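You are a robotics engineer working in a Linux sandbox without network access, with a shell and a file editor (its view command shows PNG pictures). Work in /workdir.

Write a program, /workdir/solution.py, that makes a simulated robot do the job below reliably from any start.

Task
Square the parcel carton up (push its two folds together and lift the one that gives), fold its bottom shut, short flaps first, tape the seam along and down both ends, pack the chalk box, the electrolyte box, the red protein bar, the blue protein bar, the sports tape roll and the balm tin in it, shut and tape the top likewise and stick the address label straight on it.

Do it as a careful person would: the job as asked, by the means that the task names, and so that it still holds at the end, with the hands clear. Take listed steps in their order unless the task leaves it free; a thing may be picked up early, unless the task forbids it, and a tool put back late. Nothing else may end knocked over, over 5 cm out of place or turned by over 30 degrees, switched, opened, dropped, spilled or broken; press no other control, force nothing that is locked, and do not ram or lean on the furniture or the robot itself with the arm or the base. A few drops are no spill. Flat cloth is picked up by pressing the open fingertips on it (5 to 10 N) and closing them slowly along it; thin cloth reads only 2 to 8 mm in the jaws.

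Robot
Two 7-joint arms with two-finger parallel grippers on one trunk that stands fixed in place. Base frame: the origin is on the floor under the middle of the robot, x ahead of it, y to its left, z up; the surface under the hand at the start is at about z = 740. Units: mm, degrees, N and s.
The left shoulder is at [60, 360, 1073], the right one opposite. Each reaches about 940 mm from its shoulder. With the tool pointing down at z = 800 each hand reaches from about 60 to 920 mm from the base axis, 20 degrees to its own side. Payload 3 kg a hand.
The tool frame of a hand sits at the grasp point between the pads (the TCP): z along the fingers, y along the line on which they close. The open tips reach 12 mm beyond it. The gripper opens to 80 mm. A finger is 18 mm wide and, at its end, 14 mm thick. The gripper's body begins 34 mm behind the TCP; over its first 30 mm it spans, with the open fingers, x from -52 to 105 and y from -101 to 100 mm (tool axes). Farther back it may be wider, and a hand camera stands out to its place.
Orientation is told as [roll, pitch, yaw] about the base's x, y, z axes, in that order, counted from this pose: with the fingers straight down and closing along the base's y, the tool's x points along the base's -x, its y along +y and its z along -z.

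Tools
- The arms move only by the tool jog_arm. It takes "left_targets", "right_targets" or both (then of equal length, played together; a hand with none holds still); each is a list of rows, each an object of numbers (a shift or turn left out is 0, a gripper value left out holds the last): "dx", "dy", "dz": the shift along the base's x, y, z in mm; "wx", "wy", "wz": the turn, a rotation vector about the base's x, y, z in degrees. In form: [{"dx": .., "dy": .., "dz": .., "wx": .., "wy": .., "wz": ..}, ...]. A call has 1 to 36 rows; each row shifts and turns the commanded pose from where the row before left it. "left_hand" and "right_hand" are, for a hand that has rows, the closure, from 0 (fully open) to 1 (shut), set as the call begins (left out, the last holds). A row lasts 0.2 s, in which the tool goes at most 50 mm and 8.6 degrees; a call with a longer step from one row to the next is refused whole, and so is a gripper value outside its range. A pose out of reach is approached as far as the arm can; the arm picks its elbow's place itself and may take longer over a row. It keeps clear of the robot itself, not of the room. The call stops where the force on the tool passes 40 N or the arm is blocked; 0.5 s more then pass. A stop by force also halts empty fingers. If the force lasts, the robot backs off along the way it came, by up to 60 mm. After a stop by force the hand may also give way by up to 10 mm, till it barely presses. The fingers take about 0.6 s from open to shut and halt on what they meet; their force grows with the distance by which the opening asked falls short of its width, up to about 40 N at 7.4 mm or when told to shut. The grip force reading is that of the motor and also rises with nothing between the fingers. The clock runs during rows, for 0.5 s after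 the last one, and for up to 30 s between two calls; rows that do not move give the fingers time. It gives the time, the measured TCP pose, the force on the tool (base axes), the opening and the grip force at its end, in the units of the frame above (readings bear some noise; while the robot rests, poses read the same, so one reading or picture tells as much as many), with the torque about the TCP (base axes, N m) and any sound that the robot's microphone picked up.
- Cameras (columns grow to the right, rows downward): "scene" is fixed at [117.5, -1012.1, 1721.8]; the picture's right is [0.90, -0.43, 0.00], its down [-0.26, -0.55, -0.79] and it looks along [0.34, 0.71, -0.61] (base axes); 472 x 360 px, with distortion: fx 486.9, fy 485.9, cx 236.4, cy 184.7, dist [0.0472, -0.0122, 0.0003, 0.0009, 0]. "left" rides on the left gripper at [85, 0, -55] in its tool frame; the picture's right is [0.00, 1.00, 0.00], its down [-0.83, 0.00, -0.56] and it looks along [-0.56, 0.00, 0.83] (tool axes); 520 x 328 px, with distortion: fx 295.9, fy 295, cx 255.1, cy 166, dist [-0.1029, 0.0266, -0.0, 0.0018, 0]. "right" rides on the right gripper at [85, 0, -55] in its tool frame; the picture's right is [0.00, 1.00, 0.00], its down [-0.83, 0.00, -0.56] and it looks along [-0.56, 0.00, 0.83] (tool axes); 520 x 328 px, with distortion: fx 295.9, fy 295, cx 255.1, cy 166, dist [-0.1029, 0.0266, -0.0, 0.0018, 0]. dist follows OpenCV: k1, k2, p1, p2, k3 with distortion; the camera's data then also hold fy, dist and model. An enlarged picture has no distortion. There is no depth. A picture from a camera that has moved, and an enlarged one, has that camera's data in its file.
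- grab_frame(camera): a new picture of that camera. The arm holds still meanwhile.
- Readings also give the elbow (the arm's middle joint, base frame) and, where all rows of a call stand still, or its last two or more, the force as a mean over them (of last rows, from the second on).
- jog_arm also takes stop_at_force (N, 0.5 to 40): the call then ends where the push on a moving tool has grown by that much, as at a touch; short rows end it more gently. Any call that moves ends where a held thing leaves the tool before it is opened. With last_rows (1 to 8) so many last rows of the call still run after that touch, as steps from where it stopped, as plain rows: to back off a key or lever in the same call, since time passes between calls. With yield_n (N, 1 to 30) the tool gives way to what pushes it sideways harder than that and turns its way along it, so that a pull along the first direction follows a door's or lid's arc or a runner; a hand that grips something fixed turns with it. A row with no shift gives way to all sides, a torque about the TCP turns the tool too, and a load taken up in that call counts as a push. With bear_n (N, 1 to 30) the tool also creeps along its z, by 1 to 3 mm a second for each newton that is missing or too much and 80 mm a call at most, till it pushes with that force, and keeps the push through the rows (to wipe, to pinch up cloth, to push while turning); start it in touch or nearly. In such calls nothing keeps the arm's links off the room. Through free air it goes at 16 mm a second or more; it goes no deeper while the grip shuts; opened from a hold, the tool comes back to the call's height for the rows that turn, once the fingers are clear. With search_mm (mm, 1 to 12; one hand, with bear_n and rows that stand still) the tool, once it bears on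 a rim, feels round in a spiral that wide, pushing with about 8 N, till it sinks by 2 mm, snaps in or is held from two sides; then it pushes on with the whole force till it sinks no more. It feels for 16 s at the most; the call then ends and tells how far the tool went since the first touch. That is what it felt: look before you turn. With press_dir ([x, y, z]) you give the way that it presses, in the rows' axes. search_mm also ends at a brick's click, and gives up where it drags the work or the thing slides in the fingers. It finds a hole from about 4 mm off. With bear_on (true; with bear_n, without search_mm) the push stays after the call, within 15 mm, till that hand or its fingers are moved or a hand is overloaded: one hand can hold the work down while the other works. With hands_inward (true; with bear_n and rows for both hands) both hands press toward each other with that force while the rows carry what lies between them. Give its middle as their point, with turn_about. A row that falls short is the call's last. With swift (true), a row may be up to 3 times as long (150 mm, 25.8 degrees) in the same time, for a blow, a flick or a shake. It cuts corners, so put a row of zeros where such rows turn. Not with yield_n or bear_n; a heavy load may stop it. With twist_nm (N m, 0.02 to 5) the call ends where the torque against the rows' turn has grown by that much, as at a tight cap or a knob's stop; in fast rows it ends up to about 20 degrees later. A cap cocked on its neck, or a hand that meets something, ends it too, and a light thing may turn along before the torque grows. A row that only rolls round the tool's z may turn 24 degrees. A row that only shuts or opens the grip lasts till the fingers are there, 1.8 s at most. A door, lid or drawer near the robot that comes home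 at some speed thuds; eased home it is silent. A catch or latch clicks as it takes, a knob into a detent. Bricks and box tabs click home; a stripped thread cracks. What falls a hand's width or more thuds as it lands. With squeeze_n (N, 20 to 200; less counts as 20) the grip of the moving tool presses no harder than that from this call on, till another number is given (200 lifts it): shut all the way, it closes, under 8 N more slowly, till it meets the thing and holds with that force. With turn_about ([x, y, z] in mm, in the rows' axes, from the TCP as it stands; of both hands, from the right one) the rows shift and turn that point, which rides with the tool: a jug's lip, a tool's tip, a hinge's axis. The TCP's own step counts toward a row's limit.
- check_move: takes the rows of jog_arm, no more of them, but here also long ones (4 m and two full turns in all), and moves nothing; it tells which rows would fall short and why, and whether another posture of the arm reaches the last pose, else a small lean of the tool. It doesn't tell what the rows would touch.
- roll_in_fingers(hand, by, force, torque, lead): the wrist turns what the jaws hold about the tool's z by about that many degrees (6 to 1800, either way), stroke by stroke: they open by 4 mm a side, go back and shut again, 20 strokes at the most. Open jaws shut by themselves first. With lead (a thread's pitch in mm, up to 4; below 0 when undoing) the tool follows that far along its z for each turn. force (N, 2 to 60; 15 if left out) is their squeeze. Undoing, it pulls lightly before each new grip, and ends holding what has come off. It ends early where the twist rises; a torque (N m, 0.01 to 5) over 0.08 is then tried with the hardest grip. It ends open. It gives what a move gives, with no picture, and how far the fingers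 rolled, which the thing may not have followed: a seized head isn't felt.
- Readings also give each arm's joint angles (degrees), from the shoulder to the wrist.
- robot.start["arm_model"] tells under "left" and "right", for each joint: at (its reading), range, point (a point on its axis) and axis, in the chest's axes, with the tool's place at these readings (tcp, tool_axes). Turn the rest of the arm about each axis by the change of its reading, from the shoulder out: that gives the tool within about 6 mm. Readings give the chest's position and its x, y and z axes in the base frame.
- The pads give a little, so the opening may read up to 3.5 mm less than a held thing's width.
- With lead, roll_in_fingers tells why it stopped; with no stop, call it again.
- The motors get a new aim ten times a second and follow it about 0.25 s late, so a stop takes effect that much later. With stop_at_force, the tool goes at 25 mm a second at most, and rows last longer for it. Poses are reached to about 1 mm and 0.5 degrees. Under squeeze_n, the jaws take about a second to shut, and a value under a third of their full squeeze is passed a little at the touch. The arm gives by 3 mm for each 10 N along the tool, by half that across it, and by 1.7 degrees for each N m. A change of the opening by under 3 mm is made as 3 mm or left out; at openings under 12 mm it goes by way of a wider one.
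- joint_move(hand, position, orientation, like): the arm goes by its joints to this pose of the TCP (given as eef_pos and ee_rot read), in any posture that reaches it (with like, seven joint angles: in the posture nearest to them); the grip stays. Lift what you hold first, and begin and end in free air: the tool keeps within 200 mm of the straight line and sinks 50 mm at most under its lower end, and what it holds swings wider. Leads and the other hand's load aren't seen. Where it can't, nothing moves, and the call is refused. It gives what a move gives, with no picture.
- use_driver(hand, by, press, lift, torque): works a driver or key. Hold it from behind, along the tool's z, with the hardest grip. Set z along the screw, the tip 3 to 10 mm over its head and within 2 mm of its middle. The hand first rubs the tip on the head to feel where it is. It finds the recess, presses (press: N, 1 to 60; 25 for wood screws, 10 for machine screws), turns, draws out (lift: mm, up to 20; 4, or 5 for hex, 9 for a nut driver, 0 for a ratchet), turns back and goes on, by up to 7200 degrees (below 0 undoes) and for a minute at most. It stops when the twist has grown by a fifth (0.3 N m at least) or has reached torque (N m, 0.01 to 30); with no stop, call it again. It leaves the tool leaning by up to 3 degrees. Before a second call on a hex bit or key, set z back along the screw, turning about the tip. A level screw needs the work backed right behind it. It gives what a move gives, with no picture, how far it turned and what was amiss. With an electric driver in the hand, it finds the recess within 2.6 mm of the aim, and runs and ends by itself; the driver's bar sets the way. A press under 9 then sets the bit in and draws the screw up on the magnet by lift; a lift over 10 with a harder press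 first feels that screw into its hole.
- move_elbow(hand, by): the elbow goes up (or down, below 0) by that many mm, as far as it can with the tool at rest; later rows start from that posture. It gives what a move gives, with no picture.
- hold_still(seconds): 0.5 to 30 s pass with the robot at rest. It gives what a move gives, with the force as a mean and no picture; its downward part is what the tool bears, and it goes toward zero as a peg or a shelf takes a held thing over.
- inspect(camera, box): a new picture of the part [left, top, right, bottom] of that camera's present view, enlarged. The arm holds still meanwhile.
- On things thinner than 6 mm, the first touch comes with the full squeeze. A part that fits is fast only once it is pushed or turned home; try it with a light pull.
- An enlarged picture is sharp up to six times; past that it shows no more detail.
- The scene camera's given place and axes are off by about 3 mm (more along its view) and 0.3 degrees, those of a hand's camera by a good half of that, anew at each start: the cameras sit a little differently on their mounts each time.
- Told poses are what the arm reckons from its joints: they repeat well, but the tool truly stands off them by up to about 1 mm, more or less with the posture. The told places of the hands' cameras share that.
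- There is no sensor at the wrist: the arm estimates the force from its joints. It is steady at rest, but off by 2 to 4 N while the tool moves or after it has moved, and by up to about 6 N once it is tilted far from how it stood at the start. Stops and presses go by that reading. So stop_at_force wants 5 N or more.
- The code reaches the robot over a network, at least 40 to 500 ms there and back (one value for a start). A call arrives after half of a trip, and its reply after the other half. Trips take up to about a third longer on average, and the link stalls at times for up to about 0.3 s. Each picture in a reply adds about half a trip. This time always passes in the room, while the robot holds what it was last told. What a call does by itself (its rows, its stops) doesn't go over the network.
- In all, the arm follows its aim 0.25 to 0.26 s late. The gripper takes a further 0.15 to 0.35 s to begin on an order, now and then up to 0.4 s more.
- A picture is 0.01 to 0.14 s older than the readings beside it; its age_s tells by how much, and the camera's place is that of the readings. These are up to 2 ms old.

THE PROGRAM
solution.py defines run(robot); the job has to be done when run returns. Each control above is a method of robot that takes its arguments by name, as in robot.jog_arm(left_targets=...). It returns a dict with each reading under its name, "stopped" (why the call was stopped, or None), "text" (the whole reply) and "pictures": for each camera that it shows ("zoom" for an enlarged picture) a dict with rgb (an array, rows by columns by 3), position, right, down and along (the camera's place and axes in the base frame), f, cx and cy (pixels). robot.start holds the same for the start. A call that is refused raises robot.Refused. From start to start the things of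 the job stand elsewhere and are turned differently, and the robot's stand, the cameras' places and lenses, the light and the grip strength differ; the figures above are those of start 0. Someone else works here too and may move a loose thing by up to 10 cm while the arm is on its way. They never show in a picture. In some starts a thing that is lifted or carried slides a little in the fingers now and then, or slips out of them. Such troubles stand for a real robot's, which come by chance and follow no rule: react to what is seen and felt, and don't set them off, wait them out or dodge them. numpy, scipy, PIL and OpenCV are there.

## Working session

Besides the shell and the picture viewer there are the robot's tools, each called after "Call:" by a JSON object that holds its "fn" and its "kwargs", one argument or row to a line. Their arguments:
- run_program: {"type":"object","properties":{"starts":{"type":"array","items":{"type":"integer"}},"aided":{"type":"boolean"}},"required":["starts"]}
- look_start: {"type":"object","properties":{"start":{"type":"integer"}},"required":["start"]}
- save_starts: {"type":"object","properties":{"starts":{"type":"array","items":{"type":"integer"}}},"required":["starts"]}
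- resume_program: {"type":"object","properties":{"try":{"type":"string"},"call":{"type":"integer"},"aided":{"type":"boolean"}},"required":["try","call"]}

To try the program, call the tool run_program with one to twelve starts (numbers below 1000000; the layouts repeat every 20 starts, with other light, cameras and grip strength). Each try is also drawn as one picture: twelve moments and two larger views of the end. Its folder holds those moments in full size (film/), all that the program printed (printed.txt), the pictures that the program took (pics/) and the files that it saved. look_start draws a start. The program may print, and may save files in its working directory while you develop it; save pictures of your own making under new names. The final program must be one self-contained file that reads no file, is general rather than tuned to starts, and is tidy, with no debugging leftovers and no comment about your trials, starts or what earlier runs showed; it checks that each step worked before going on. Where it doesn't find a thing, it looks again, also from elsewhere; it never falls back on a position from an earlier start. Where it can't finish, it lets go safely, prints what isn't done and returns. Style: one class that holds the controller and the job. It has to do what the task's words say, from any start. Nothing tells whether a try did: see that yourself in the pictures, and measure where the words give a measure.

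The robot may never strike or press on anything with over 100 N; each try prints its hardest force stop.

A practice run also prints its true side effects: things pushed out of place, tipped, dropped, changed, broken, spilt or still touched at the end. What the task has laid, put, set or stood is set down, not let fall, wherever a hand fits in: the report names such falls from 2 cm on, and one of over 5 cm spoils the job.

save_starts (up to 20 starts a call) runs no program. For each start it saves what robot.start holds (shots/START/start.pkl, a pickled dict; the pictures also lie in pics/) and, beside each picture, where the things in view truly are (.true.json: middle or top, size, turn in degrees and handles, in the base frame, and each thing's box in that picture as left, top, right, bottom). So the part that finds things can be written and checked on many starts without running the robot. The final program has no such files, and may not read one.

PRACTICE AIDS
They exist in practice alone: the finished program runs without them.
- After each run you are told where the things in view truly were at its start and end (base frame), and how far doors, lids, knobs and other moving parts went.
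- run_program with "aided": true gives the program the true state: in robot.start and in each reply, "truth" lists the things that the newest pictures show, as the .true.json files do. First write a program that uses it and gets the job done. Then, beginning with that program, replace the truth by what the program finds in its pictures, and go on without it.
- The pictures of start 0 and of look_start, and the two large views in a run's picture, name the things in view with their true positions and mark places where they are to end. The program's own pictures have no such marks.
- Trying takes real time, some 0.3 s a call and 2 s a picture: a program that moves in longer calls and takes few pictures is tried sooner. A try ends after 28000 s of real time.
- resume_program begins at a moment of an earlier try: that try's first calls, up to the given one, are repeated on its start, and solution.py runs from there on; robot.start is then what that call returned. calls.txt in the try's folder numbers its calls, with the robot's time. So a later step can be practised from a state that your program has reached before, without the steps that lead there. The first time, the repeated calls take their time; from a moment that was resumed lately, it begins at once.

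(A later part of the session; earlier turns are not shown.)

```bash
cd /workdir; sed -n 441,870p src/d_job.py
```

```text
        thing = self.things[name]
        ahead, _, _, half, _, height, _ = thing.bodies[0]
        self.set_jaws(hand, 2 * half + 30)
        for centre, along, across in self.sightings(name, hand):
            poses = way(*max([(side, behind) for side in (1, -1) for behind in (True, False)], key=merit))
            if self.hand_room(hand, poses[1], 2 * half + 30, name) < -12:
                raise Trouble(f"the hand has no room at the {name}")
            self.swing(hand, poses)
        self.move(**{hand: shifted(poses[1], Z * 30)}, stop_at_force=14)
        self.move(**{hand: poses[1]}, step=8, stop_at_force=14)
        if self.set_jaws(hand, 0, 7, squeeze_n=20) < 10:
            self.things[name] = THINGS[name]
            raise Trouble(f"the {name} does not stand on its edge after all")
        self.trace("pinched")
        self.move(**{hand: poses[2:-1]}, step=10, turn=4, stop_at_force=20, may_stop=True)
        self.trace("tilted")
        self.set_jaws(hand, self.opening(hand) + 18, squeeze_n=200)
        self.move(**{hand: poses[-1]}, step=5)
        self.nudge(hand, Z * 60)
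        self.trace("toppled")

    def gun_access(self, pose):
        """The room that the right hand has at the gun's handle, among the other things and within the arm's reach."""
        room, grip = self.gun_grip(pose)
        if self.things["tape gun"] is OVERTURNED:
            grip = by_the_end(pose, True)
            room = min(6, self.hand_room("right", grip, 60, "tape gun"))
        reach = np.linalg.norm((grip[0] - 210 * grip[1][:, 2] - self.arms["right"].points[0])[:2])
        return min(room, (reach - 240) / 3, (700 - reach) / 3)

    def free_gun(self):
        """Presses on the gun over its roll and slides it to where the hand can take it."""
        def merit(shift):
            points = placed(GUN_HULL * (1, side, 1), pose) + np.linspace(0.4, 1, 4)[:, None, None] * shift
            return (self.gun_access(pose + shift) - 0.03 * np.linalg.norm(shift)
                    + min(10, self.room(points, "tape gun").min(), (points[-1, :12, :2] - self.corners[0]).min()))

        def ease(press):
            way = [press, shifted(press, shift)]
            return (min(15, self.plan("right", way)[0], *[self.hand_room("right", at, 10, "tape gun") for at in way])
                    - 30 * press[1][2, 2])

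        pose, side = self.poses["tape gun"], -1 if self.things["tape gun"] is OVERTURNED else 1
        shift = max((level(a) * d for a in range(0, 360, 20) for d in range(30, 301, 30)), key=merit)
        spot = placed((35, 3 + 5 * side, 58), pose)
        presses = [touching(spot, Z, lean(level(a), tilt)) for a in range(0, 360, 30) for tilt in (0, 25)]
        self.set_jaws("right", 10)
        self.drag("right", "tape gun", max(presses, key=ease), shift)

    def flip_gun(self):
        """Lifts the overturned gun by the end of its handle, so that it hangs, and lays it down on its other side."""
        def way(behind, sense):
            pose, seat = self.poses["tape gun"], self.gun_seat
            grip = by_the_end(pose, behind)
            foot, u = placed((153, -17.5, 0), seat), level(seat[2])
            arc = [(foot - u * 288 * cos(a) + Z * (288 * sin(a) + 29 * cos(a) + max(0, a - 70)),
                    lean(u, 25, not behind)) for a in range(90, -1, -15)]
            halfway = level(pose[2] + (seat[2] - pose[2] + 180) % 360 / 2 - 180 * sense)
            hanging = [self.raised("right", grip, 350), shifted(arc[0], Z * 70)]
            return [grip, shifted(grip, Z * 45), hanging[0],
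                    ((hanging[0][0] + hanging[1][0]) / 2, lean(halfway, 0, behind)), hanging[1], *arc]

        def grasp():
            how[:] = max([(behind, sense) for behind in (True, False) for sense in (0, 1)],
                         key=lambda choice: self.plan("right", way(*choice))[0])
            return way(*how)

        how = []
        self.set_jaws("right", 60)
        self.move(right=self.approach("right", "tape gun", grasp), step=10, stop_at_force=14)
        if not 15 < self.set_jaws("right", 0, 7, squeeze_n=20) < 28:
            raise Trouble("the tape gun is not in the fingers")
        self.fallen.add("tape gun")
        self.move(right=way(*how)[1:3], step=15)
        self.trace("hangs")
        self.move(right=way(*how)[3:6], step=20, turn=5)
        self.trace("turned")
        self.move(right=way(*how)[6:-2], step=12)
        self.move(right=way(*how)[-2:], step=6, stop_at_force=15, may_stop=True)
        self.trace("laid")
        self.poses["tape gun"] = self.gun_seat
        self.set_jaws("right", 60, squeeze_n=200)
        self.nudge("right", Z * 60)

    # ---- making room ----

    def choose_site(self):
        """Picks the place for the carton that suits the arms best and has the least in its way."""
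        sites = np.array([(x, y, TABLE) for x in range(440, 620, 5) for y in range(-130, 100, 5)])
        room = self.room(sites[:, None] + WORK_ROOM @ rot(Z, SEAM).T, "carton", "tape gun", *ITEMS).min(1)
        loose = sum(np.interp(leeway(name, self.poses[name], sites), [-1, 0, 12], [-weight, -3, 0])
                    for name, weight in {"tape gun": 16, **dict.fromkeys(ITEMS, 8)}.items())
        x, y = sites.T[:2]
        reach = np.min([x - 475, y + 45, 0.35 * (x - 520) - 18 - y, 600 - x - 0.5 * y, x - self.corners[0, 0] - 140], 0)
        score = (4 * room.clip(None, 4) + room.clip(None, 15) + loose + 4 * reach.clip(None, 0)
                 - 0.002 * ((sites - BEST_SITE) ** 2).sum(1))
        self.site = sites[np.argmax(score)]
        self.trace("site %s room %d reach %d" % (self.site[:2], room[np.argmax(score)], reach[np.argmax(score)]))

    def make_room(self):
        self.set_aside("right", "tape gun")
        for name in ITEMS:
            self.set_aside("left", name)

    def set_aside(self, hand, name):
        """Moves a thing, if it lies in the way of the work."""
        self.recover(hand, name)
        if leeway(name, self.poses[name], self.site[None])[0] < 0:
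            if name in ITEMS:
                self.pick(name)
            else:
                self.take_gun()
            self.put_back(hand, self.free_spot(hand))
            self.trace("aside %s %s" % (name, self.poses[name].round()))

    def free_spot(self, hand):
        """The best pose for the thing that a hand carries: on the table, out of the way and within easy reach."""
        load, base = self.loads[hand], self.arms[hand].points[0]
        outline = (self.outline(hand) @ load.grip[1].T + load.grip[0] - (*load.seat[:2], TABLE)) @ rot(Z, load.seat[2])

        def merit(spot):
            points = placed(outline, spot)
            own = points[-len(load.points):, :2]
            room = min(self.room(points).min(), leeway(load.name, spot, self.site[None])[0],
                       (own - self.corners[0]).min() + 15, (self.corners[1] - own).min(), 35)
            reach = np.linalg.norm((points[0] - base)[:2])
            return room + 3 * min(room, 10) - 0.001 * (reach - 500) ** 2 - 0.05 * abs(spot[2] - load.seat[2])

        def ease(spot):
            grip = moved(load.grip, load.seat, spot)
            return merit(spot) + 2 * min(15, self.plan(hand, [self.raised(hand, grip, 140), grip])[0])

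        spots = [vec(x, base[1] + y, load.seat[2] + turn) for x in range(340, 860, 20) for y in range(-240, 241, 20)
                 for turn in ((0,) if load.name in ITEMS else (-60, -30, 0, 30))]
        best = max(sorted(spots, key=merit)[-12:], key=ease)
        self.trace("spot %.0f %.0f" % (merit(best), ease(best) - merit(best)), None)
        return best

    # ---- erecting the carton ----

    def open_up(self):
        if self.things["carton"] is LYING_TUBE and self.watch()[0] < 10:
            self.expect(FLAT)
        if self.things["carton"] is FLAT or self.poses["carton"][3] < 28:
            self.open_tube()
            if self.watch()[0] < 28:
                raise Trouble("it does not stay open")

    def square_up(self):
        if self.things["carton"] is LYING_TUBE:
            slant = self.poses["carton"][3]
            self.stand_up(0, 1.5 + 87 * sin(slant), 136, STANDING_TUBE, slant + 4)
        for _ in range(3):
            slant, = self.watch()
            if abs(slant - 89) < 6:
                return
            self.true_up(self.site, slant, (133, 27) if slant < 90 else (60, 3), (87, 0.5))
            self.expect(STANDING_TUBE, 87)
        raise Trouble("it does not stay square")

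    def open_tube(self):
        """Pushes the folds together, lifts the right one and holds the tube open till the creases keep some set."""
        first, = self.poses["carton"][3:] if len(self.poses["carton"]) > 3 else [2]

        def slide(angle):
            return 168 * (cos(first) - cos(min(angle, 75)))

        def left(angle, press):
            tilt = np.interp(angle, [42, 60, 75, 88], [0, 12, 29, 39])
            clear = np.interp(angle, [12, 30, 75, 88], [2.2, 4, 4, 14])
            under = max(0, clear + 18 * sin(tilt) - 5) * cos(angle) / sin(angle)
            along = slide(angle) + under - 12 * sin(tilt) - 9 * cos(tilt) + press
            return fold + e * along + Z * (clear + 12 * cos(tilt) + 9 * sin(tilt)), lean(e, tilt)

        def right(angle, press):
            edge = fold + e * (slide(angle) + 240 + 170 * cos(angle)) + Z * (170 * sin(angle) + 1.5)
            return edge + e * (9 - press) + Z * 9, lean(-e, 0)

        def over(height):
            """Both hands above the carton, a little inside its folds."""
            return dict(left=shifted(left(first, 20), Z * (8 + height + 30 * sin(first))),
                        right=shifted(right(first, 20), Z * (8 + height)))

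        def squeeze(angles, presses):
            self.move(left=list(map(left, angles, presses)), right=list(map(right, angles, presses)))

        def wanted_shift():
            """How far the flat carton is to go, off the robot's trunk and the gun, to leave room for the hands."""
            centre, e, across = self.place("carton")
            shifts = across * np.sign(across[0]) * max(0, 440 - centre[0]) - np.outer(range(0, 100, 3), e)
            right_fold = centre + e * 205 + np.outer(np.linspace(-135, 135, 19), across)
            gaps = distance(right_fold + shifts[:, None], THINGS["tape gun"].bodies, self.poses["tape gun"]).min(1)
            return shifts[np.argmax(gaps.clip(None, 35) - np.arange(len(gaps)))] * (first < 10)

        if np.linalg.norm(wanted_shift()) > 8:
            self.drag_carton(0, 10, wanted_shift())
        self.move(**{h: [self.aim[h]] * 3 for h in HANDS}, jaws=dict(left=64, right=6))
        for height in (170, 35):
            for centre, e, across in self.sightings("carton", *HANDS):
                fold = centre - e * (120 + 85 * cos(first))
                for hand, pose in over(height).items():
                    self.swing(hand, [pose, over(0)[hand]], jog=height < 100)
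        if np.linalg.norm(wanted_shift()) > 18:
            raise Trouble("the hands have no room at it")
        sweep = [(0, 0), (0, 14), (42, 14), (42, -14), (27, -14), (27, 0)]      # eases off what lies at the left fold
        self.move(left=[shifted(over(5)["left"], across * aside - e * out) for out, aside in sweep],
                  right=[over(5)["right"], shifted(over(5)["right"], e * 27)], step=5)
        self.move(left=left(first, -7), right=right(first, -7), step=4, stop_at_force=20)
        self.expect(LYING_TUBE, 36, at=(fold + e * (slide(36) + 120 + 85 * cos(36)), heading(e)))
        angles = np.r_[2, 3, 4, 5, 6, 8, 10, 12, np.linspace(15, 75, 20), 78, 81].clip(first)
        for firm in np.arange(9, 16, 1.5):
            presses = np.interp(angles, [6, 12, 25, 45], [firm, 6, 3, 1.5])
            self.move(left=left(first, presses[0]), right=right(first, presses[0]), step=3)
            if self.last["right_wrist_force"] @ e > 27:
                break
        self.trace("squeezed")
        squeeze(angles[1:], presses[1:])
        self.trace("open")
        self.wait(24)
        squeeze(np.linspace(78, 45, 12), [-2] * 12)
        self.trace("back")
        self.nudge("left", -e * 45, step=4)
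        self.move(left=shifted(self.aim["left"], Z * 200), right=shifted(self.aim["right"], Z * 130 + e * 15))

    def stand_up(self, ahead, rise, half, *form):
        """Pinches the upper long flap of the lying carton and turns it up, so that the carton stands at the site.

        The middle of its walls lies ahead of its outline's middle and rises above the table by these lengths,
        and half is how far it reaches beyond them, away from the robot. It ends in the given form.
        """
        def path(skew, side):
            tool = frame(rot(Z, skew) @ -near, Z * side)
            middle = centre - near * ahead + Z * rise
            grip = middle + e * 35 + near * 112 + Z * (rise - 1.75)
            pinch = grip + Z * max(0, TABLE + 114 - grip[2]), tool
            poses = [shifted(pinch, Z * 150 - tool[:, 2] * 65), shifted(pinch, -tool[:, 2] * 65), pinch]
            for k in np.linspace(0, 1, 13):
                turn = rot(Z, wrap(SEAM - heading(-e)) * k * k) @ rot(-e, 90 * k)
                height = 70 + half * sin(90 * k) + rise * cos(90 * k)
                x, y, _ = middle + (self.site - middle) * k
                at = vec(max(x, self.site[0]), y, TABLE + height)
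                poses.append((at + turn @ (grip - middle), turn @ tool))
            return poses + [shifted(poses[-1], -Z * 62)]

        centre, e, near = self.place("carton")
        hand, *how = max((("left", 0, 1), ("left", -15, 1), ("left", 0, -1), ("right", 15, 1), ("right", 0, -1)),
                         key=lambda c: self.plan(c[0], path(*c[1:]))[0])
        self.set_jaws(hand, 80)
        for centre, e, near in self.sightings("carton", hand, HANDS[hand == "left"]):
            way = path(*how)
            self.swing(hand, way)
        self.move(**{hand: way[1]})
        self.move(**{hand: way[2]}, step=20)
        if not 1 < self.set_jaws(hand, 0) < 8:
            raise Trouble("the flap is not in the fingers")
        self.trace(hand + " pinched")
        self.move(**{hand: way[3:10]}, step=20, turn=5)
        self.expect(*form, at=(self.site, SEAM))
        self.move(**{hand: way[10:]}, step=20, turn=5)
        self.trace("turned")
        self.nudge(hand, -Z * 8, step=3)
        self.set_jaws(hand, 40)
        self.nudge(hand, Z * 50, step=25)
        self.nudge(hand, Z * 50, may_stop=True)
        self.trace("stands")

    def true_up(self, goal, slant, *stages):
        """Pinches both short flaps of the standing carton and brings it to a goal.

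        On the way it is sheared from its slant through stages, each a slant and the seconds to stay at that.
        """
        def pinch(hand, angle, share):
            side = 1 if hand == "left" else -1
            along = rot(Z, wrap(SEAM - heading(s)) * share) @ s
            outward = side * rot(Z, angle - 90) @ along
            middle = centre + (goal - centre) * share
            return middle + side * 120 * along + 1.5 * outward + Z * (height - 19), frame(-Z, side * outward)

        height, now = self.things["carton"].bodies[0][5], (slant, 0)
        self.move(**{h: [self.aim[h]] * 3 for h in HANDS}, jaws=dict(left=70, right=70))
        for centre, s, _ in self.sightings("carton", *HANDS):
            for h in HANDS:
                self.swing(h, [shifted(pinch(h, *now), Z * 90), pinch(h, *now), pinch(h, stages[0][0], 1)])
        self.move(**{h: pinch(h, *now) for h in HANDS}, step=15)
        self.move(**{h: [self.aim[h]] * 4 for h in HANDS}, jaws=dict(left=0, right=0))
        self.trace("pinched")
        if not all(1 < self.opening(h) < 8 for h in HANDS):
            raise Trouble("the short flaps are not in the fingers")
        for angle, seconds in stages:
            self.move(**{h: [pinch(h, *at) for at in np.linspace(now, (angle, 1), 24)] for h in HANDS}, step=10)
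            self.wait(seconds)
            now = angle, 1
        self.poses["carton"] = vec(*goal[:2], SEAM, *self.poses["carton"][3:])
        self.move(**{h: [self.aim[h]] * 4 for h in HANDS}, jaws=dict(left=40, right=40))
        self.move(**{h: shifted(self.aim[h], Z * 80) for h in HANDS})
        self.trace("square")

    def slide_carton(self, goal):
        self.true_up(goal, 90, (90, 0.5))
        self.watch()

    def is_at_site(self):
        return np.linalg.norm(self.place("carton")[0] - self.site) < 22 and abs(self.poses["carton"][2] - SEAM) < 4.5

    # ---- folding ----

    def fold(self, top):
        """Folds the upper end shut, short flaps first; the left hand stays on the long flaps."""
        if self.things["carton"] is not HALF_OPEN[top]:
            self.expect(OPEN[top], 0, 0, 0, 0)
            self.watch()
            if not self.is_at_site():
                self.slide_carton(self.site)
            self.fold_short(top)
            self.expect(HALF_OPEN[top], 0, 0)
        self.fold_long(top, *self.watch())

    def fold_short(self, top):
        """Bends both short flaps in at once, well past level, and holds them there till they keep their set."""
        def pose(hand, angle, gap=0):
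            inward = -s if hand == "left" else s
            z, outer = inward * sin(42) - Z * cos(42), Z * sin(angle) - inward * cos(angle)
            hinge = centre - inward * 121.5 + far * 22 + Z * (top - 6)
            spot = hinge + np.interp(angle, [0, 70, 135], [70, 58, 42]) * (Z * cos(angle) + inward * sin(angle))
            return touching(spot + (2 + gap) * outer, outer, frame(z, np.cross(z, -far)))

        angles = np.linspace(0, 125, 22)
        self.move(**{h: [self.aim[h]] * 3 for h in HANDS}, jaws=dict(left=0, right=0))
        for centre, s, far in self.sightings("carton", *HANDS):
            for h in HANDS:
                self.swing(h, [shifted(pose(h, 0, 70), Z * 100)] + [pose(h, a) for a in angles[::7]])
        self.move(**{h: [pose(h, 0, 70), pose(h, 0, 20)] for h in HANDS})
        self.move(**{h: [pose(h, a) for a in angles] for h in HANDS}, step=15)
        self.trace("short")
        self.wait(20)
        self.move(left=shifted(self.aim["left"], Z * 170 + s * 80), right=shifted(self.aim["right"], Z * 170 - s * 80),
                  step=25)
        self.trace("shortoff")

    def astride(self, top, height):
        """The left hand's pose over both long flaps, near the left end of the seam."""
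        centre, s, _ = self.place("carton")
        return centre + s * 85 + Z * (top + 14.7 + height), lean(-s, 25)

    def fold_long(self, top, near_angle, far_angle):
        """Holds the short flaps down, creases each long flap by its end and leaves the left hand holding all shut."""
        def hold(height):
            return centre + Z * (top + 7.5 + height), lean(-far, 24, False)

        def pinch(side, angle, out=0):
            turn = rot(s, -angle * side)
            return centre + far * 87 * side + Z * (top - 2) - s * (98 + out) + turn @ Z * 68, turn @ lean(s, 70, False)

        def crease(side, start, end):
            self.move(right=[pinch(side, angle) for angle in np.linspace(start, end, 8)[1:]], step=15)

        def grasp(side, angle):
            self.move(right=pinch(side, angle, 50), jaws=dict(right=44))
            self.move(right=pinch(side, angle), step=20)
            if not 1 < self.set_jaws("right", 0) < 8:
                raise Trouble("the long flap is not in the fingers")

        def let_go(side, angle):
            self.set_jaws("right", 30)
            self.move(right=pinch(side, angle, 55), step=15)

        self.move(**{h: [self.aim[h]] * 3 for h in HANDS}, jaws=dict(left=80, right=44))
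        for centre, s, far in self.sightings("carton", *HANDS):
            self.swing("left", [hold(130), hold(0), self.astride(top, 130), self.astride(top, 0)])
            self.swing("right", [shifted(pinch(-1, 0, 90), Z * 40), *[pinch(k, a) for k in (-1, 1) for a in (0, 68)]])
        grasp(-1, near_angle)
        if near_angle < 20:
            self.move(left=hold(45))
            self.move(left=hold(0), step=8)
            self.trace("hold")
            crease(-1, near_angle, 40)
            self.move(left=shifted(hold(60), s * 10 + far * 15))
        self.move(left=[shifted(hold(130), s * 60 + far * 20), self.astride(top, 130)])
        crease(-1, 40, 68)
        self.wait(15)
        crease(-1, 68, 40)
        let_go(-1, 40)
        self.poses["carton"][3] = 38
        self.trace("f1")
        grasp(1, far_angle)
        crease(1, far_angle, 68)
        self.wait(5)
        crease(1, 68, 45)
        self.move(left=self.astride(top, 75))
        self.move(left=self.astride(top, 44), step=8)
        self.trace("f2")
        let_go(1, 45)
        self.press_shut(top)
        self.nudge("right", Z * 100 - s * 60)
        self.trace("shut")

    def press_shut(self, top):
        self.move(left=self.astride(top, 0), step=6, jaws=dict(left=66))
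        self.move(left=self.astride(top, -7), step=3)
        self.expect(SHUT[top])

    # ---- taping ----

    def seal(self, top):
        """Tapes the seam, puts the gun down and checks the strip."""
        if not self.taped:
            self.recover("right", "tape gun")
            self.hold_shut(top)
            self.take_gun()
            self.tape(top)
            self.taped = True
            self.put_gun_away(top)
        self.taped = False
        self.check_tape(top)

    def hold_shut(self, top):
        """Sees that the left hand holds both long flaps down, with the carton at the site."""
        for _ in range(4):
            if not self.is_held(top):
                self.back_off("left")
                self.expect(HALF_OPEN[top], 60, 60)
                self.watch()
                self.set_jaws("left", 80)
                self.swing("left", [self.astride(top, 130), self.astride(top, 0)])
                self.move(left=self.astride(top, 60), step=15)
                self.press_shut(top)
                self.trace("again")
            centre, s, far = self.place("carton")
            self.swing("right", [viewpoint(centre + Z * top * 0.7, unit(s + far * 0.6), 35, 380)])
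```

```bash
cd /workdir; sed -n 871,1318p src/d_job.py
```

```text
            self.find("carton", "left", "right")
            if self.is_held(top):
                if self.is_at_site():
                    return
                self.reseat(top)
        raise Trouble("it does not come to stand shut at the site")

    def is_held(self, top):
        _, s, far = self.place("carton")
        off = self.pose("left")[0] - self.astride(top, 0)[0]
        return abs(off @ far) < 10 and abs(off @ s) < 15 and off[2] < 10

    def reseat(self, top):
        """Slides the shut carton back to the site under the fingertips of both hands."""
        self.set_aside("right", "tape gun")
        pose, goal = self.poses["carton"], vec(*self.site[:2], SEAM)
        touch = touching(placed((-85, 0, top), pose), Z, lean(level(pose[2]), 8))
        self.set_jaws("right", 66)
        self.bear_on("right", touch, moved(touch, pose, goal))
        self.move(**{h: [moved(self.aim[h], pose, at) for at in np.linspace(pose, goal, 8)] for h in HANDS}, step=5)
        self.poses["carton"] = goal
        self.trace("reseated")
        self.nudge("right", Z * 80, step=10)

    def put_gun_away(self, top):
        """Lays the gun down: where it belongs, if it is not in the way there or if the top is taped."""
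        load = self.loads["right"]
        aside = top == ON_LEGS and leeway("tape gun", self.gun_home, self.site[None])[0] < 0
        seat = self.free_spot("right") if aside else self.gun_home
        self.swing("right", [self.raised("right", moved(load.grip, load.seat, seat), h) for h in (200, 45, 0)])
        if top == UPRIGHT:
            self.clear_gun_home()
        self.park("left")
        self.put_back("right", seat)
        if not aside:
            self.gun_home = None

    def clear_gun_home(self):
        """Slides the taped carton to the left, if it stands where the gun belongs."""
        shifts = np.outer(range(0, 130, 10), Y)
        for wanted in (5, 0, 0, 0):
            room = leeway("tape gun", self.gun_home, self.place("carton")[0] + shifts, self.poses["carton"][2],
                          OUTLINE, SHUT[UPRIGHT])
            if room[0] >= wanted:
                return
            self.drag_carton(85, UPRIGHT, shifts[np.argmax(room.clip(None, 15))])
            self.park("left")
            self.find("carton", "left")
        raise Trouble("the carton stays in the gun's way")

    def return_gun(self):
        if self.gun_home is not None:
            self.take_gun()
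            self.put_gun_away(UPRIGHT)

    def check_tape(self, top):
        """Sees that the carton stays shut, with tape all along its seam and 50 mm down both ends."""
        centre, s, _ = self.place("carton")
        for hand, inward in zip(HANDS, (-s, s)):
            self.swing(hand, [viewpoint(centre + Z * top, inward, 50, 480)], PARK_POSTURE)
        views = [self.look(h) for h in HANDS]
        if not self.sight("carton", views):
            raise Trouble("the flaps do not stay shut")
        stations = np.array([(123, top - down) for down in range(50, 0, -10)] + [(a, top) for a in range(112, -1, -8)])
        contrast = [taped(view, stations * (side, 1), self.poses["carton"]) for view, side in zip(views, (1, -1))]
        self.trace("tape " + " | ".join(" ".join("%.0f" % (100 * x) for x in c) for c in contrast))
        if np.min(contrast) < 0.15:
            raise Trouble("the strip is not whole")

    def gun_grip(self, pose):
        """The room that the hand has at the gun in a pose, and its grip, which may be off the handle's middle."""
        grips = [(placed(GUN_GRIP + Y * off, pose), rot(Z, pose[2]) @ GUN_TOOL) for off in (0, 8, -8, 16, -16, 23, -23)]
        rooms = [min(6, self.hand_room("right", grip, 80, "tape gun")) for grip in grips]
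        return max(rooms), grips[np.argmax(rooms)]

    def take_gun(self):
        """Lifts the tape gun by its handle, which comes to rest against the hand."""
        def off_middle(grip):
            return (grip[0] - placed(GUN_GRIP, self.poses["tape gun"])) * (1, 1, 0)

        def grasp():
            grip = self.gun_grip(self.poses["tape gun"])[1]
            self.set_jaws("right", min(80, 50 + 2 * np.linalg.norm(off_middle(grip))), 2)
            return [grip]

        self.recover("right", "tape gun")
        grip = self.approach("right", "tape gun", grasp)
        self.move(right=grip, step=10, stop_at_force=14)
        self.set_jaws("right", 0, 6, squeeze_n=200)
        self.gun_seat = self.poses["tape gun"] = self.poses["tape gun"] + off_middle(grip)
        if self.gun_home is None:
            self.gun_home = self.gun_seat
        self.lift("right", "tape gun", grip, GUN_HULL, 22)
        self.trace("lifted", None)

    def roller_in_hand(self):
        """Where the gun's roller is, in the tool's axes; a look at the gun tells if it has slid in the fingers."""
        if not self.holds("right"):
            raise Trouble("the tape gun is not in the fingers")
        load = self.loads["right"]
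        quality, seat = fit([carried(self.look("right"), self.pose("right"), load.grip)], HELD_GUN, vec(*load.seat, 0))
        slid = vec((seat[:3] - load.seat) @ level(load.seat[2]), 0, -seat[3])
        self.trace("inhand %.2f %s" % (quality, slid.round(1)), "right")
        if quality > 0.85 and abs(seat[3]) > 8:
            raise Trouble("the tape gun has turned in the fingers")
        return (GUN_ROLLER - GUN_GRIP + slid * (quality > 0.85)) @ GUN_TOOL

    def tape(self, top):
        """Rolls the gun up the right end, along the seam and down the left end, and cuts the tape there.

        On the ends, the wrist twists on to press the roller; more and more, since the handle prises the jaws open.
        A strong grip gives less and so gets less twist, or the roller would push the carton away.
        """
        centre, s, far = self.place("carton")

        def gun(along, height, slant, twist=0):
            u, v = s * sin(slant) - Z * cos(slant), -s * cos(slant) - Z * sin(slant)
            tool = np.column_stack([u, v, np.cross(u, v)]) @ GUN_TOOL
            return centre + s * along + Z * (top + height) - tool @ roller, rot(far, twist) @ tool

        def brace(height):
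            return centre + far * 76 + s * 60 + Z * (top + 15 + height), lean(-far, 36)

        def roll(step, *stations):
            """Moves the roller on straight lines through (along, height, slant, twist) stations."""
            poses = []
            for station in stations:
                n = int(np.ceil(max(abs(vec(*station) - at) / (step, step, 3, 1.5)))) or 1
                poses += [gun(*p) for p in np.linspace(at, station, n + 1)[1:]]
                at[:] = station
            self.move(right=poses)
            return self.last["right_wrist_force"][2]

        wall = 123.3 + 12
        at = vec(-wall - 40, 60, 12, 0)
        roller = (GUN_ROLLER - GUN_GRIP) @ GUN_TOOL
        self.swing("right", [gun(*at), gun(-wall, -50, 12, 8), gun(-wall, 12, 12), gun(0, 12, 0), gun(wall, 12, -48),
                             gun(wall, -50, -52, -12), gun(wall + 10, -50, -26)], TAPE_POSTURE)
        roller = self.roller_in_hand()
        give = np.interp(self.last["right_grasp_force"], (26, 42), (1, 0.5))
        roll(30, (-wall - 40, -50, 12, 0), (-wall - 8, -50, 12, 0))
        for twist in (6, 8, 10, 12):
            roll(3, (-wall, -50, 12, at[3]), (-wall, -50, 12, twist))
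            self.trace("wall", None)
            if "heard: rip" in self.last["text"]:       # the tape has taken
                break
        else:
            roll(6, (-wall - 8, -50, 12, 0), (-wall - 40, -50, 12, 0))
            raise Trouble("the tape does not take")
        roll(4, (-wall, -2, 12, twist + 4.5))
        self.trace("up", None)
        free = roll(4, (-wall + 1, 5, 12, twist + 1), (-wall + 2, 13, 12, twist - 5), (-wall + 8, 16, 12, 0),
                    (-wall + 20, 16, 12, 0))
        self.trace("over", None)
        height = next((h for h in np.arange(13.5, -6, -1.5) if roll(3, (-wall + 20, h, 12, 0)) > free + 6), None)
        if height is None:
            raise Trouble("the roller does not meet the top")
        roller, at[1] = roller + GUN_TOOL[0] * (height - 9), 9
        self.trace("felt %.1f" % height, None)
        roll(10, (-20, 8.5, 5, 0))
        self.trace("top", None)
        if self.opening("right") > 25:
            raise Trouble("the roller has caught on something")
        self.move(left=shifted(self.astride(top, 70), s * 40))
        self.swing("left", [shifted(brace(70), s * 30), brace(0)], BRACE_POSTURE)
        self.move(left=brace(15))
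        self.move(left=brace(-10), step=4)
        self.trace("brace", None)
        roll(10, (30, 8.5, -13, 0), (wall - 18, 6, -46, 0))
        self.trace("end", None)
        for wide in wall + vec(0, 4, 8):
            roll(4, (wall - 7, 8, -48, 0), (wide - 1, 10, -48, 0), (wide + 3, 2, -48, 0), (wide, -8, -47.5, -2.5))
            borne = roll(4, (wall, -15, -47.5, -6))
            self.trace("corner", None)
            if borne < free + 10:
                break
        roll(4, (wall, -50, -47.5, -18 * give))
        self.trace("down give %.2f" % give, None)
        roll(4, (wall + 1, -50, -40, -13 * give), (wall + 7, -50, -26, -9 * give))
        self.trace("cut", None)
        roll(6, (wall + 22, -50, -30, -4 * give))
        roll(30, (wall + 14, -5, -44, 0), (wall + 8, 26, -44, 0), (wall - 20, 32, -44, 0), (30, 50, -15, 0))
        self.trace("away", None)
        self.nudge("left", Z * 80 + far * 20)

    # ---- turning over ----

    def turn_over(self):
        if self.things["carton"] is SHUT[ON_LEGS]:
            self.tip_over()
        if self.things["carton"] is ON_ITS_SIDE:
            self.watch()
            self.stand_up(42, 88.5, 53, OPEN[UPRIGHT], 0, 0, 0, 0)
        self.watch()

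    def tip_over(self):
        """Clamps the carton by its end walls and lays it on its side, with the open end toward the robot."""
        def clamp(hand, share, gap, lift=0):
            """The right hand's open fingers turn the carton; a corner of the left hand's shut ones is the pivot."""
            swivel = rot(Z, wrap(SEAM - 5 - heading(s)) * share)
            along, turn = swivel @ s, swivel @ rot(s, 90 * share)
            middle = centre + (goal - centre) * share + Z * (136.5 * cos(90 * share) + 88.5 * sin(90 * share) + lift)
            axle = middle + turn @ (Z * 5 - far * 42)
            if hand == "left":
                return touching(axle + along * (123.3 + gap), along, rot(s, 42) @ lean(rot(Z, -7) @ -s, 48, False))
            return axle - along * (123.3 + 13.3 + gap), turn @ rot(s, -42) @ lean(s, 81, False)

        goal = self.site + level(SEAM - 95) * 42
        self.move(**{h: [self.aim[h]] * 3 for h in HANDS}, jaws=dict(left=0, right=50))
        for centre, s, far in self.sightings("carton", *HANDS):
            ways = {h: [clamp(h, k, -6, 12) for k in np.linspace(0, 1, 16)] for h in HANDS}
            for h in HANDS:
                self.swing(h, [clamp(h, 0, 40, 90)] + ways[h][::5])
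        self.move(**{h: [clamp(h, 0, 25, 20), clamp(h, 0, 15)] for h in HANDS}, step=20)
        self.move(**{h: clamp(h, 0, -6) for h in HANDS}, step=3)
        self.trace("clamped")
        self.move(**{h: ways[h][:8] for h in HANDS}, step=15, turn=5)
        self.expect(ON_ITS_SIDE, at=(self.site, SEAM - 185))
        self.move(**{h: ways[h][8:] for h in HANDS}, step=15, turn=5)
        self.trace("tipped")
        self.move(**{h: clamp(h, 1, -6) for h in HANDS}, step=3)
        self.move(**{h: clamp(h, 1, 15) for h in HANDS}, step=4)
        self.move(**{h: clamp(h, 1, 60, 120) for h in HANDS}, step=25)
        self.trace("lies")

    # ---- packing ----

    def pack(self, name):
        if name in self.dropped and self.lies_inside(name):
            return self.poses.pop(name, None)
        self.pick(name)
        if np.linalg.norm(self.place("carton")[0] - self.site) > 50:
            self.put_back("left", self.free_spot("left"))
            self.slide_carton(self.site)
            self.pick(name)
        self.dropped.add(name)
        self.put_in(name)
        if not self.lies_inside(name):
            raise Trouble("it is not to be seen in the carton")

    def lies_inside(self, name):
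        """Looks into the carton and tells if an item's colour shows there, or the tin's bare underside on its pile."""
        centre, _, far = self.place("carton")
        self.swing("left", [viewpoint(centre + Z * 50, far, 3, 400)])
        view = self.look("left")
        part = share(view, [block(200, 140, 20, 60)], self.poses["carton"], ITEMS[name].colour)
        self.inside(name, view, part)
        bare = share(view, [disc(46, 85, 85, (0, -35))], self.poses["carton"], "white", "grey")
        return part > 0.004 or self.things[name] is UPTURNED_TIN and bare > 0.7

    def near(self, name):
        """An item and those around it, the nearest first."""
        gaps = {other: np.linalg.norm(self.place(other)[0] - self.place(name)[0]) for other in self.poses}
        return [other for other in sorted(gaps, key=gaps.get) if other in ITEMS and gaps[other] < 180]

    def look_round(self, name):
        self.swing("left", [overlook(np.maximum(self.place(name)[0], (450, -np.inf, 0)))])
        view = self.look("left")
        for other in self.near(name):
            self.sight(other, [view])

    def access(self, name, pose):
        """The room that the left hand has at an item, among the other things and beside the arm's own base."""
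        return min(max(self.hand_room("left", grip, ITEMS[name].width + 26, name) for grip in grips(name, pose)),
                   np.linalg.norm((pose - self.arms["left"].points[0])[:2]) - 330)

    def pick(self, name):
        """Lifts an item by its narrow sides."""
        def merit(grip):
            return (3 * min(10, self.hand_room("left", grip, width + 26, name))
                    + min(20, self.plan("left", [shifted(grip, Z * 45), grip])[0])
                    + 2 * grip[1][:, 0] @ self.aim["left"][1][:, 0])

        def grasp():
            if self.access(name, self.poses[name]) < -12:
                raise Trouble(f"the hand has no room at the {name}")
            return [max(grips(name, self.poses[name]), key=merit)]

        width = ITEMS[name].width
        if name not in self.poses:
            self.fallen.add(name)
        self.recover("left", name)
        self.free_item(name)
        self.set_jaws("left", width + 26)
        grip = self.approach("left", name, grasp)
        self.trace("room %d" % self.hand_room("left", grip, width + 26, name), None)
        self.move(left=grip, step=10, stop_at_force=14)
        if abs(self.set_jaws("left", 0, 7, squeeze_n=20) - ITEMS[name].height) < 4:
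            self.things[name] = FORMS[name][1]
            raise Trouble(f"the {name} stands on its edge")
        self.lift("left", name, grip, THINGS[name].shape()[0], width - 1)

    def free_item(self, name):
        """Gives the hand room at an item: rakes it into the open, or else moves the carton or a neighbour away."""
        for _ in range(5):
            self.look_round(name)
            free = [other for other in self.near(name) if self.access(other, self.poses[other]) >= 0]
            if name in free:
                return
            if self.rake(name, 26) or self.make_way(name):
                continue
            if free:
                self.pick(free[0])
                self.put_back("left", self.free_spot("left"))
            elif not self.rake(name, self.access(name, self.poses[name]) + 20):
                return

    def make_way(self, name):
        """Slides the open carton away from an item that lies too close to it; tells if it did."""
        shifts = [level(a) * d for d in (70, 100, 130, 160) for a in range(0, 360, 15)]
        sites = np.vstack([self.place("carton")[0], self.site + shifts])
        room = np.minimum(self.room(sites[:, None] + OUTLINE @ rot(Z, SEAM).T, "carton").min(1),
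                          sites[:, 0] - max(380, self.corners[0, 0] + 60))
        apart = leeway(name, self.poses[name], sites, SEAM, OUTLINE).clip(None, 0)
        best = np.argmax(apart - 1000 * (room < 12))
        helps = self.things["carton"] is OPEN[UPRIGHT] and room[best] >= 12 and apart[best] > apart[0] + 15
        if helps:
            self.trace("way %s %d %d" % ((sites[best] - sites[0]).round(), apart[0], apart[best]), None)
            self.slide_carton(sites[best])
        return helps

    def rake(self, name, least):
        """Draws an item over the table with the fingertips, if a stroke has at least this merit; tells if it did."""
        def strokes(shift):
            """The merit and the poses of a stroke, for each way to hold the hand."""
            goal = (centre + shift)[:2]
            access = min(self.access(name, vec(*goal, yaw)) for yaw in (self.poses[name][2], heading(shift) + 90))
            lane = min(self.room(outline + np.linspace(0.3, 1, 5)[:, None, None] * shift, name).min(),
                       (goal - self.corners[0]).min() - 45, (self.corners[1] - goal).min() - 45)
            for rank, (turn, tilt, camera_behind) in enumerate(RAKES):
                behind = ((outline - centre) @ unit(shift)).min() - 14 - 12 * abs(sin(turn))
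                start = centre + unit(shift) * behind + Z * 26, lean(level(heading(shift) + turn), tilt, camera_behind)
                poses = [self.raised("left", start, 130), shifted(start, Z * 45), start, shifted(start, shift)]
                room = min(8, lane, *[self.hand_room("left", pose, 14, name) for pose in poses[2:]])
                yield min(access, 20) + min(2 * room, 10 * room) - rank - 0.03 * np.linalg.norm(shift), poses

        self.set_jaws("left", 14)
        shifts = [level(a) * d for a in range(0, 360, 15) for d in range(40, 181, 20)]
        for centre, _, _ in self.sightings(name, "left"):
            outline = placed(np.vstack([THINGS[name].shape()[0] * (k, 1, 1) for k in (0, 0.5, 1)]), self.poses[name])
            best = sorted((stroke for shift in shifts for stroke in strokes(shift)), key=lambda stroke: stroke[0])[-32:]
            merit, way = max(best, key=lambda stroke: stroke[0] + 3 * min(10, self.plan("left", stroke[1])[0]))
            if merit < least:
                return False
            self.swing("left", way)
        shift = way[3][0] - way[2][0]
        self.trace("rake %s merit %d plan %d lean %d cam %d" % (shift.round(), merit, self.plan("left", way)[0], wrap(heading(way[2][1][:, 2]) - heading(shift)), 100 * way[2][1][2, 0]), None)
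        self.move(left=way[1], stop_at_force=14)
        self.move(left=way[2], step=8, stop_at_force=12)
        self.move(left=way[3], step=8, stop_at_force=12, may_stop=True)
        self.nudge("left", Z * 60 - unit(shift) * 8, step=20)
        self.move(left=self.raised("left", self.aim["left"], 130))
        self.poses[name] = self.poses[name] + shift
        return True

    def put_in(self, name):
        """Sets the item in the left hand down on its pile."""
        it = ITEMS[name]

        def at(height, inward=0):
            return centre + far * it.side * (it.reach - inward) + Z * height, lean(far * it.side, it.tilt)

        low = it.floor + max(it.height - 4, 17) + 1.5
        for centre, _, far in self.sightings("carton", *HANDS):
            self.swing("left", [at(330), at(low)])
        if not self.holds("left"):
            raise Trouble("it is not in the fingers")
        self.move(left=at(225, 14))
        why = self.move(left=[at(168, 14), at(166), at(low)], step=8, stop_at_force=10, may_stop=True)
        self.trace("in %s %.1f" % (bool(why), self.pose("left")[0][2] - TABLE - low), "left")
        if self.pose("left")[0][2] > TABLE + min(low + 40, UPRIGHT - 10):
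            raise Trouble("it does not go down")
        self.release("left", it.width + 16)
        self.move(left=[at(168), at(230)], step=15)
        self.move(left=at(330))

    # ---- the label ----

    def take_label(self):
        """Scoops the label's free end up with the lower finger, pinches it and lifts it off the feeder."""
        def grasp(side, skew):
            tool = frame(d * cos(54) - Z * sin(54), Z * side) @ rot(Y, skew)
            return centre - d * 35 + Z * 76.5 - tool[:, 2] * 12, tool

        def way(how):
            return [shifted(grasp(*how), by) for by in (Z * 65 - d * 24, -d * 24, 0, Z * 19 + d * 5, Z * 110)]

        def merit(how):
            return (min(15, self.plan("right", way(how))[0]) - abs(how[1]) / 5
                    + min(10, self.hand_room("right", way(how)[1], 36, "label")))

        self.set_jaws("right", 36)
        centre, d, _ = self.place("label")
        how = max([(side, skew) for side in (1, -1) for skew in (0, 20, -20)], key=merit)
        for centre, d, _ in self.sightings("label", "right"):
            self.swing("right", way(how))
        self.move(right=way(how)[1], step=20)
        self.move(right=way(how)[2:4], step=4)
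        self.trace("scooped", "right")
        self.set_jaws("right", 0)
        self.trace("label %d %d" % how, "right")
        self.move(right=way(how)[4], step=5)
        left_over = share(self.look("right"), THINGS["label"].shape(), self.poses["label"], "white")
        self.trace("peeled %.2f" % left_over, "right")
        if left_over > 0.5:
            raise Trouble("it stays on the feeder")
        self.loads["right"] = Load("label", self.poses["label"], grasp(*how), block(50, 50, 20, 110), 0)

    def stick_label(self):
        """Lays the label on the near flap, along the seam, presses it down all over and sees that it lies straight."""
        def hold(height):
            back = np.interp(height, [34, 50, 70, 85], [103, 98, 86, 73.5])
            load = self.loads["right"]
            tool = rot(far, 54 - 40) @ rot(Z, heading(s) - load.seat[2]) @ load.grip[1]
            return middle + s * (62 - back) + Z * height + 12 * (s * cos(40) - Z * sin(40) - tool[:, 2]), tool

        def dab(along, height):
            return middle + s * along + Z * (14.9 + height), lean(-s, 30)

        self.set_jaws("left", 30)
        for centre, s, far in self.sightings("carton", "left"):
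            middle = centre - far * 43.5 + Z * UPRIGHT
            if "right" in self.loads:
                self.swing("right", [hold(130), hold(34)])
            self.swing("left", [dab(130, 90), dab(45, 0), dab(-50, 0)])
        self.trace("over", "left")
        if "right" in self.loads:
            self.move(right=[hold(h) for h in (85, 70, 50, 34)], step=6)
            self.move(left=dab(42, 15))
            self.move(left=dab(42, -3), step=3)
            self.trace("press", "left")
            self.release("right", 16)
            self.nudge("right", -s * 32 + Z * 8, step=3)
            self.nudge("right", -s * 60 + Z * 80)
        for opening in (4, 30, 50):
            self.move(left=[dab(45, 8)] * 3, jaws=dict(left=opening), step=20)
            self.move(left=[dab(along, h) for along in np.linspace(45, -50, 7) for h in (5, 1, -3, -3, 5)], step=20)
        self.nudge("left", Z * 100 + s * 40)
        self.watch()
        quality, pose = fit([self.look(h) for h in HANDS], STUCK_LABEL, vec(*middle[:2], heading(s)))
        self.trace("end q%.2f s %.1f far %.1f turn %.1f" % (quality, (pose - self.place("carton")[0]) @ s,
                   (pose - self.place("carton")[0]) @ far, pose[2] - self.poses["carton"][2]), "left")
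        if quality < 0.8 or abs(wrap(pose[2] - self.poses["carton"][2], 180)) > 6:
            raise Trouble("it does not lie flat and straight")


def run(robot):
    Packer(robot).run()
```

```bash
cd /workdir; for f in dev/t_tin238.py dev/t_aim.py dev/e_behind.py dev/all.sh dev/fuzz.py dev/mk.py dev/ed.py dev/sum.sh; do echo "#### $f"; cat $f; done; ls -la /tmp/tincases.pkl; nproc; df -h /workdir | tail -1
```

```text
#### dev/t_tin238.py
import sys,pickle; sys.path.insert(0,'/workdir/dev')
from t_aim import *
PAL = dict(table=(60,90,110),grey=(128,128,128),card=(190,140,90),red=(255,0,0),green=(0,200,0),blue=(0,0,255),purple=(170,0,220),yellow=(255,255,0),orange=(255,130,0),white=(255,255,255),black=(0,0,0),hidden=(255,170,200))
fs,view=load('runs/103_start238')
cases=[(f'238/{n}',view(f'runs/103_start238/pics/{n}_left.json',80 if n!=544 else 0),S.vec(773,-121,766),None) for n in (544,560,566,579,548)]
for f in sorted(glob.glob('runs/09[2-9]_*/s*_balm.png')+glob.glob('runs/10[0-9]_*/s*_balm.png')):
    d=pickle.load(open(f.replace('_balm.png','.pkl'),'rb')); t=d['truth'].get('balm tin')
    if t and 60<t['tilt']<120: cases.append((f[5:],S.View(*d['views'][0]),S.vec(*t['centre']),t['yaw']))
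pickle.dump([(a,tuple(v),c,y) for a,v,c,y in cases],open('/tmp/tincases.pkl','wb')); print(len(cases),[c[0] for c in cases][5:])
ims=[]
for a,v,c,_ in cases[:16]:
    x,y=S.project(v,c).astype(int); im=np.array([PAL[k] for k in S.COLOURS],np.uint8)[v.colour]
    ims.append(np.asarray(Image.fromarray(im).crop((x-30,y-30,x+30,y+30)).resize((180,180),Image.NEAREST)))
while len(ims)%8: ims.append(0*ims[0])
Image.fromarray(np.vstack([np.hstack(ims[k:k+8]) for k in range(0,len(ims),8)])).save('chk/tin_edge.png')
#### dev/t_aim.py
import sys,re
src=open('/workdir/dev/tails101.py').read(); sys.argv=sys.argv[:1]+['0']; exec(src.split('tiles=[]')[0])
def num(f): return int(os.path.basename(f).split('_')[0])
def load(run):
    fs=sorted(glob.glob(f'{run}/pics/*.json'),key=num)
    cal={h:S.calibrate([pic(f) for f in fs if f.endswith(h+'.json')][1:4]) for h in S.HANDS}
    def view(f,o=80):
        d=pic(f); return S.sort_colours(d,cal['left' if f.endswith('left.json') else 'right'],hand(d),o)
    return fs,view
if __name__=='__main__':
  for run in sorted(glob.glob('runs/101_*')+glob.glob('runs/103_*')+glob.glob('runs/093_*')):
    if 'The parcel is packed' not in open(run+'/printed.txt').read(): continue
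    fs,view=load(run); L=[(f,np.array(json.load(open(f))['along']),np.array(json.load(open(f))['position'])) for f in fs]
    k=[i for i,((f,a,_),(g,b,_)) in enumerate(zip(L,L[1:])) if f.endswith('left.json') and g.endswith('right.json') and abs(a[2]-b[2])<0.02 and np.linalg.norm(a[:2]+b[:2])<0.05][-1]
    c=(L[k][2]+L[k+1][2])/2; g=S.vec(c[0],c[1],S.heading(L[k][2]-L[k+1][2]))
    q0,p0=S.fit([view(fs[k]),view(fs[k+1])],S.SHUT[S.UPRIGHT],g,True)
    j=[i for i in range(k+2,len(fs)) if fs[i].endswith('left.json') and L[i][2][2]<1120][-1]
    q1,p1=S.fit([view(fs[j],30)],S.SHUT[S.UPRIGHT],p0,True)
    vs=[view(fs[j+1],50),view(fs[j+2],16)]
    q2,p2=S.fit(vs,S.SHUT[S.UPRIGHT],p0,True)
    q3,p3=S.fit(vs,S.STUCK_LABEL,S.vec(*(p2[:2]-S.level(p2[2]-90)[:2]*43.5),p2[2]))
    print(run[5:],'close q%.2f'%q1,(p1-p0).round(1),'end',(p2-p0).round(1),'label skew %.1f across %.0f'%(p3[2]-p2[2],(p3-p2)[:2]@S.level(p2[2]-90)[:2]))
#### dev/e_behind.py

def _rng(self, k): return np.random.default_rng(int(self.robot.start['pictures']['left']['rgb'].astype(np.int64).sum()) + 1000 * int(k))
_pi = Packer.put_in
def _put_in(self, name):
    rng = _rng(self, 7)
    if name == list(ITEMS)[rng.integers(0, 6)] and not getattr(self, 'botched', 0):
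        self.botched = 1; c, s, far = self.place('carton'); a, f = rng.uniform(-70, 90), rng.uniform(135, 160)
        self.swing('left', [(c + s * a + far * f + Z * 300, lean(far, 0))]); self.nudge('left', -Z * 130, may_stop=True)
        self.set_jaws('left', 80, squeeze_n=200); self.wait(1); self.holds('left'); log('ASTRAY', name, int(a), int(f))
        raise Trouble('test')
    _pi(self, name)
Packer.put_in = _put_in
#### dev/all.sh
#!/bin/bash
cd /workdir; export OMP_NUM_THREADS=1; python3 dev/fake.py 0 1 2 3 4 5 6 7 8 9 > /tmp/f1.txt 2>&1 & python3 dev/fake.py 10 11 12 13 14 15 16 17 18 19 > /tmp/f2.txt 2>&1; wait; cat /tmp/f1.txt /tmp/f2.txt | sed 's/ t[0-9]* calls.*//' | paste - - | tr -s ' \t' ' '
#### dev/fuzz.py
"""fuzz.py seeds...: dry run with random stops, refusals and slips; reports exceptions that are no Trouble"""
import sys,io,contextlib,traceback,random
src=open('/workdir/dev/fake.py').read().split("if __name__")[0]; exec(src)
class Fuzz(Fake):
    hot=0
    def check(s,h,w): pass
    def mishap(s):
        s.hot-=1
        if s.armed and s.rng.random()<(0.12 if s.hot>0 else 0.012):
            s.hot=14 if s.hot<=0 else s.hot; return True
    def spoil(s,r,hands):
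        for h in hands:
            if h in s.b.loads and s.rng.random()<.5: s.o[h]=0
        r=s.rep(); r['stopped']='fuzz'; return r
    def jog_arm(s,**k):
        keep={h:s.o[h] for h in HANDS if h in s.b.loads and k.get(h+'_hand')==1}
        r=Fake.jog_arm(s,**k); s.o.update(keep); r=s.rep()
        return s.spoil(r,[h for h in HANDS if h+'_targets' in k]) if s.mishap() else r
    def joint_move(s,**k):
        bad=s.mishap()
        if bad and s.rng.random()<.5: raise s.Refused('fuzz')
        r=Fake.joint_move(s,**k)
        return s.spoil(r,[k['hand']]) if bad else r
class D(Dry):
    def trouble(s):
        t,e,tb=sys.exc_info(); s.n+=1
        if t not in (Trouble,Fake.Refused): s.bugs.append(repr(e)[:80]+' '+' '.join(f'{f.name}:{f.lineno}' for f in traceback.extract_tb(tb)))
    def trace(s,tag,cam=None):
        if tag[:2]=='==': s.at=s.n
        s.robot.armed=s.n-s.at<2 and s.corners is not None
    def get_clear(s,g):
        Packer.get_clear(s,g); s.trace('')
    def sight(s,name,views,rigid=1):
        s.fallen.discard(name)
        if name not in s.poses or name in ITEMS and leeway(name,s.poses[name],s.site[None],SEAM,OUTLINE)[0]<-30 and s.things['carton'] is not FLAT: s.poses[name]=vec(600,380,0) if name in ITEMS else vec(600,-380,0)
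        return True
for seed in map(int,sys.argv[1:]):
    t0=time.time(); r=Fuzz(seed%20); r.rng=random.Random(seed); r.armed=False; b=D(r); r.b=b; b.i=seed%20; b.notes=[]; b.force_site=None; b.bugs=[]; b.n=0
    out=io.StringIO()
    try:
        with contextlib.redirect_stdout(out): b.run()
    except Exception: b.bugs.append('CRASH '+traceback.format_exc()[-400:])
    L=out.getvalue().splitlines()
    print(seed,'troubles',b.n,'unclear',sum('get clear' in l for l in L),L[-1][:50],'|',L[-2][:90] if L[-1][0]=='N' else '','cpu%.0f'%(time.time()-t0),*['\n    '+x for x in dict.fromkeys(b.bugs)],flush=True)
#### dev/mk.py
#!/usr/bin/env python3
"""mk.py [stop=N] [resume=runs/NNN_startX:step] [set='python'] [extra=file]"""
import sys,glob,base64,pickle,ast
o=dict(a.split('=',1) for a in sys.argv[1:])
s=''.join(open(f).read() for f in sorted(glob.glob('/workdir/src/[a-y]_*.py')))+open('/workdir/dev/dbg.py').read()
if 'stop' in o: s+=f"STOP = {o['stop']}\n"
if 'resume' in o:
    d,k=o['resume'].split(':'); b=open(f'/workdir/runs/{d}/state{k}.pkl','rb').read()
    s+=f"RESUME = {base64.b64encode(b)!r}\n"; print('resume try',d,'call',pickle.loads(b)['n'])
if 'set' in o: s+=o['set']+'\n'
if 'extra' in o: s+=open(o['extra']).read()
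ast.parse(s); open('/workdir/solution.py','w').write(s)
#### dev/ed.py
A,B,C,D=['/workdir/src/'+n for n in('a_head.py','b_arm.py','c_see.py','d_job.py')]
def sub(f,a,b,n=1):
    s=open(f).read(); assert s.count(a)>=1,(f,a[:60]); assert n!=1 or s.count(a)==1,('many',a[:60]); open(f,'w').write(s.replace(a,b))
def between(f,a,b,new):
    s=open(f).read(); i=s.index(a); j=s.index(b,i); open(f,'w').write(s[:i]+new+s[j:])
#### dev/sum.sh
#!/bin/bash
# sum.sh RUN : the gist of each start's log
cd /workdir/runs
for d in $1_start*; do echo "== $d $(tail -1 $d/log.txt) $(grep '^==' $d/log.txt | tail -1 | cut -c1-40)"
grep -E "ASTRAY| way |reseated|again|FAIL|TROUBLE|STOPPED|refused|swing-?[0-9]| plan |Traceback|Error|^[0-9]+ end q|aside [a-z]" $d/log.txt | sed -E "s/ #[0-9]+ t[0-9]+ .* L \[.*//; s/; the commanded.*//; s/_(move|tj)2:[0-9]+ //" | cut -c1-${2:-170} | head -${3:-12}
grep -E "inside" $d/log.txt | sed -E "s/ +inside ([a-z]+)[a-z ]* / \1 /; s/'true', //" | tr -d ',' | tr '\n' ';' | cut -c1-400; echo
done
-rw-r--r-- 1 agent agent 4265797 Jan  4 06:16 /tmp/tincases.pkl
2
/dev/vda        252G   20G   62G  25% /
```

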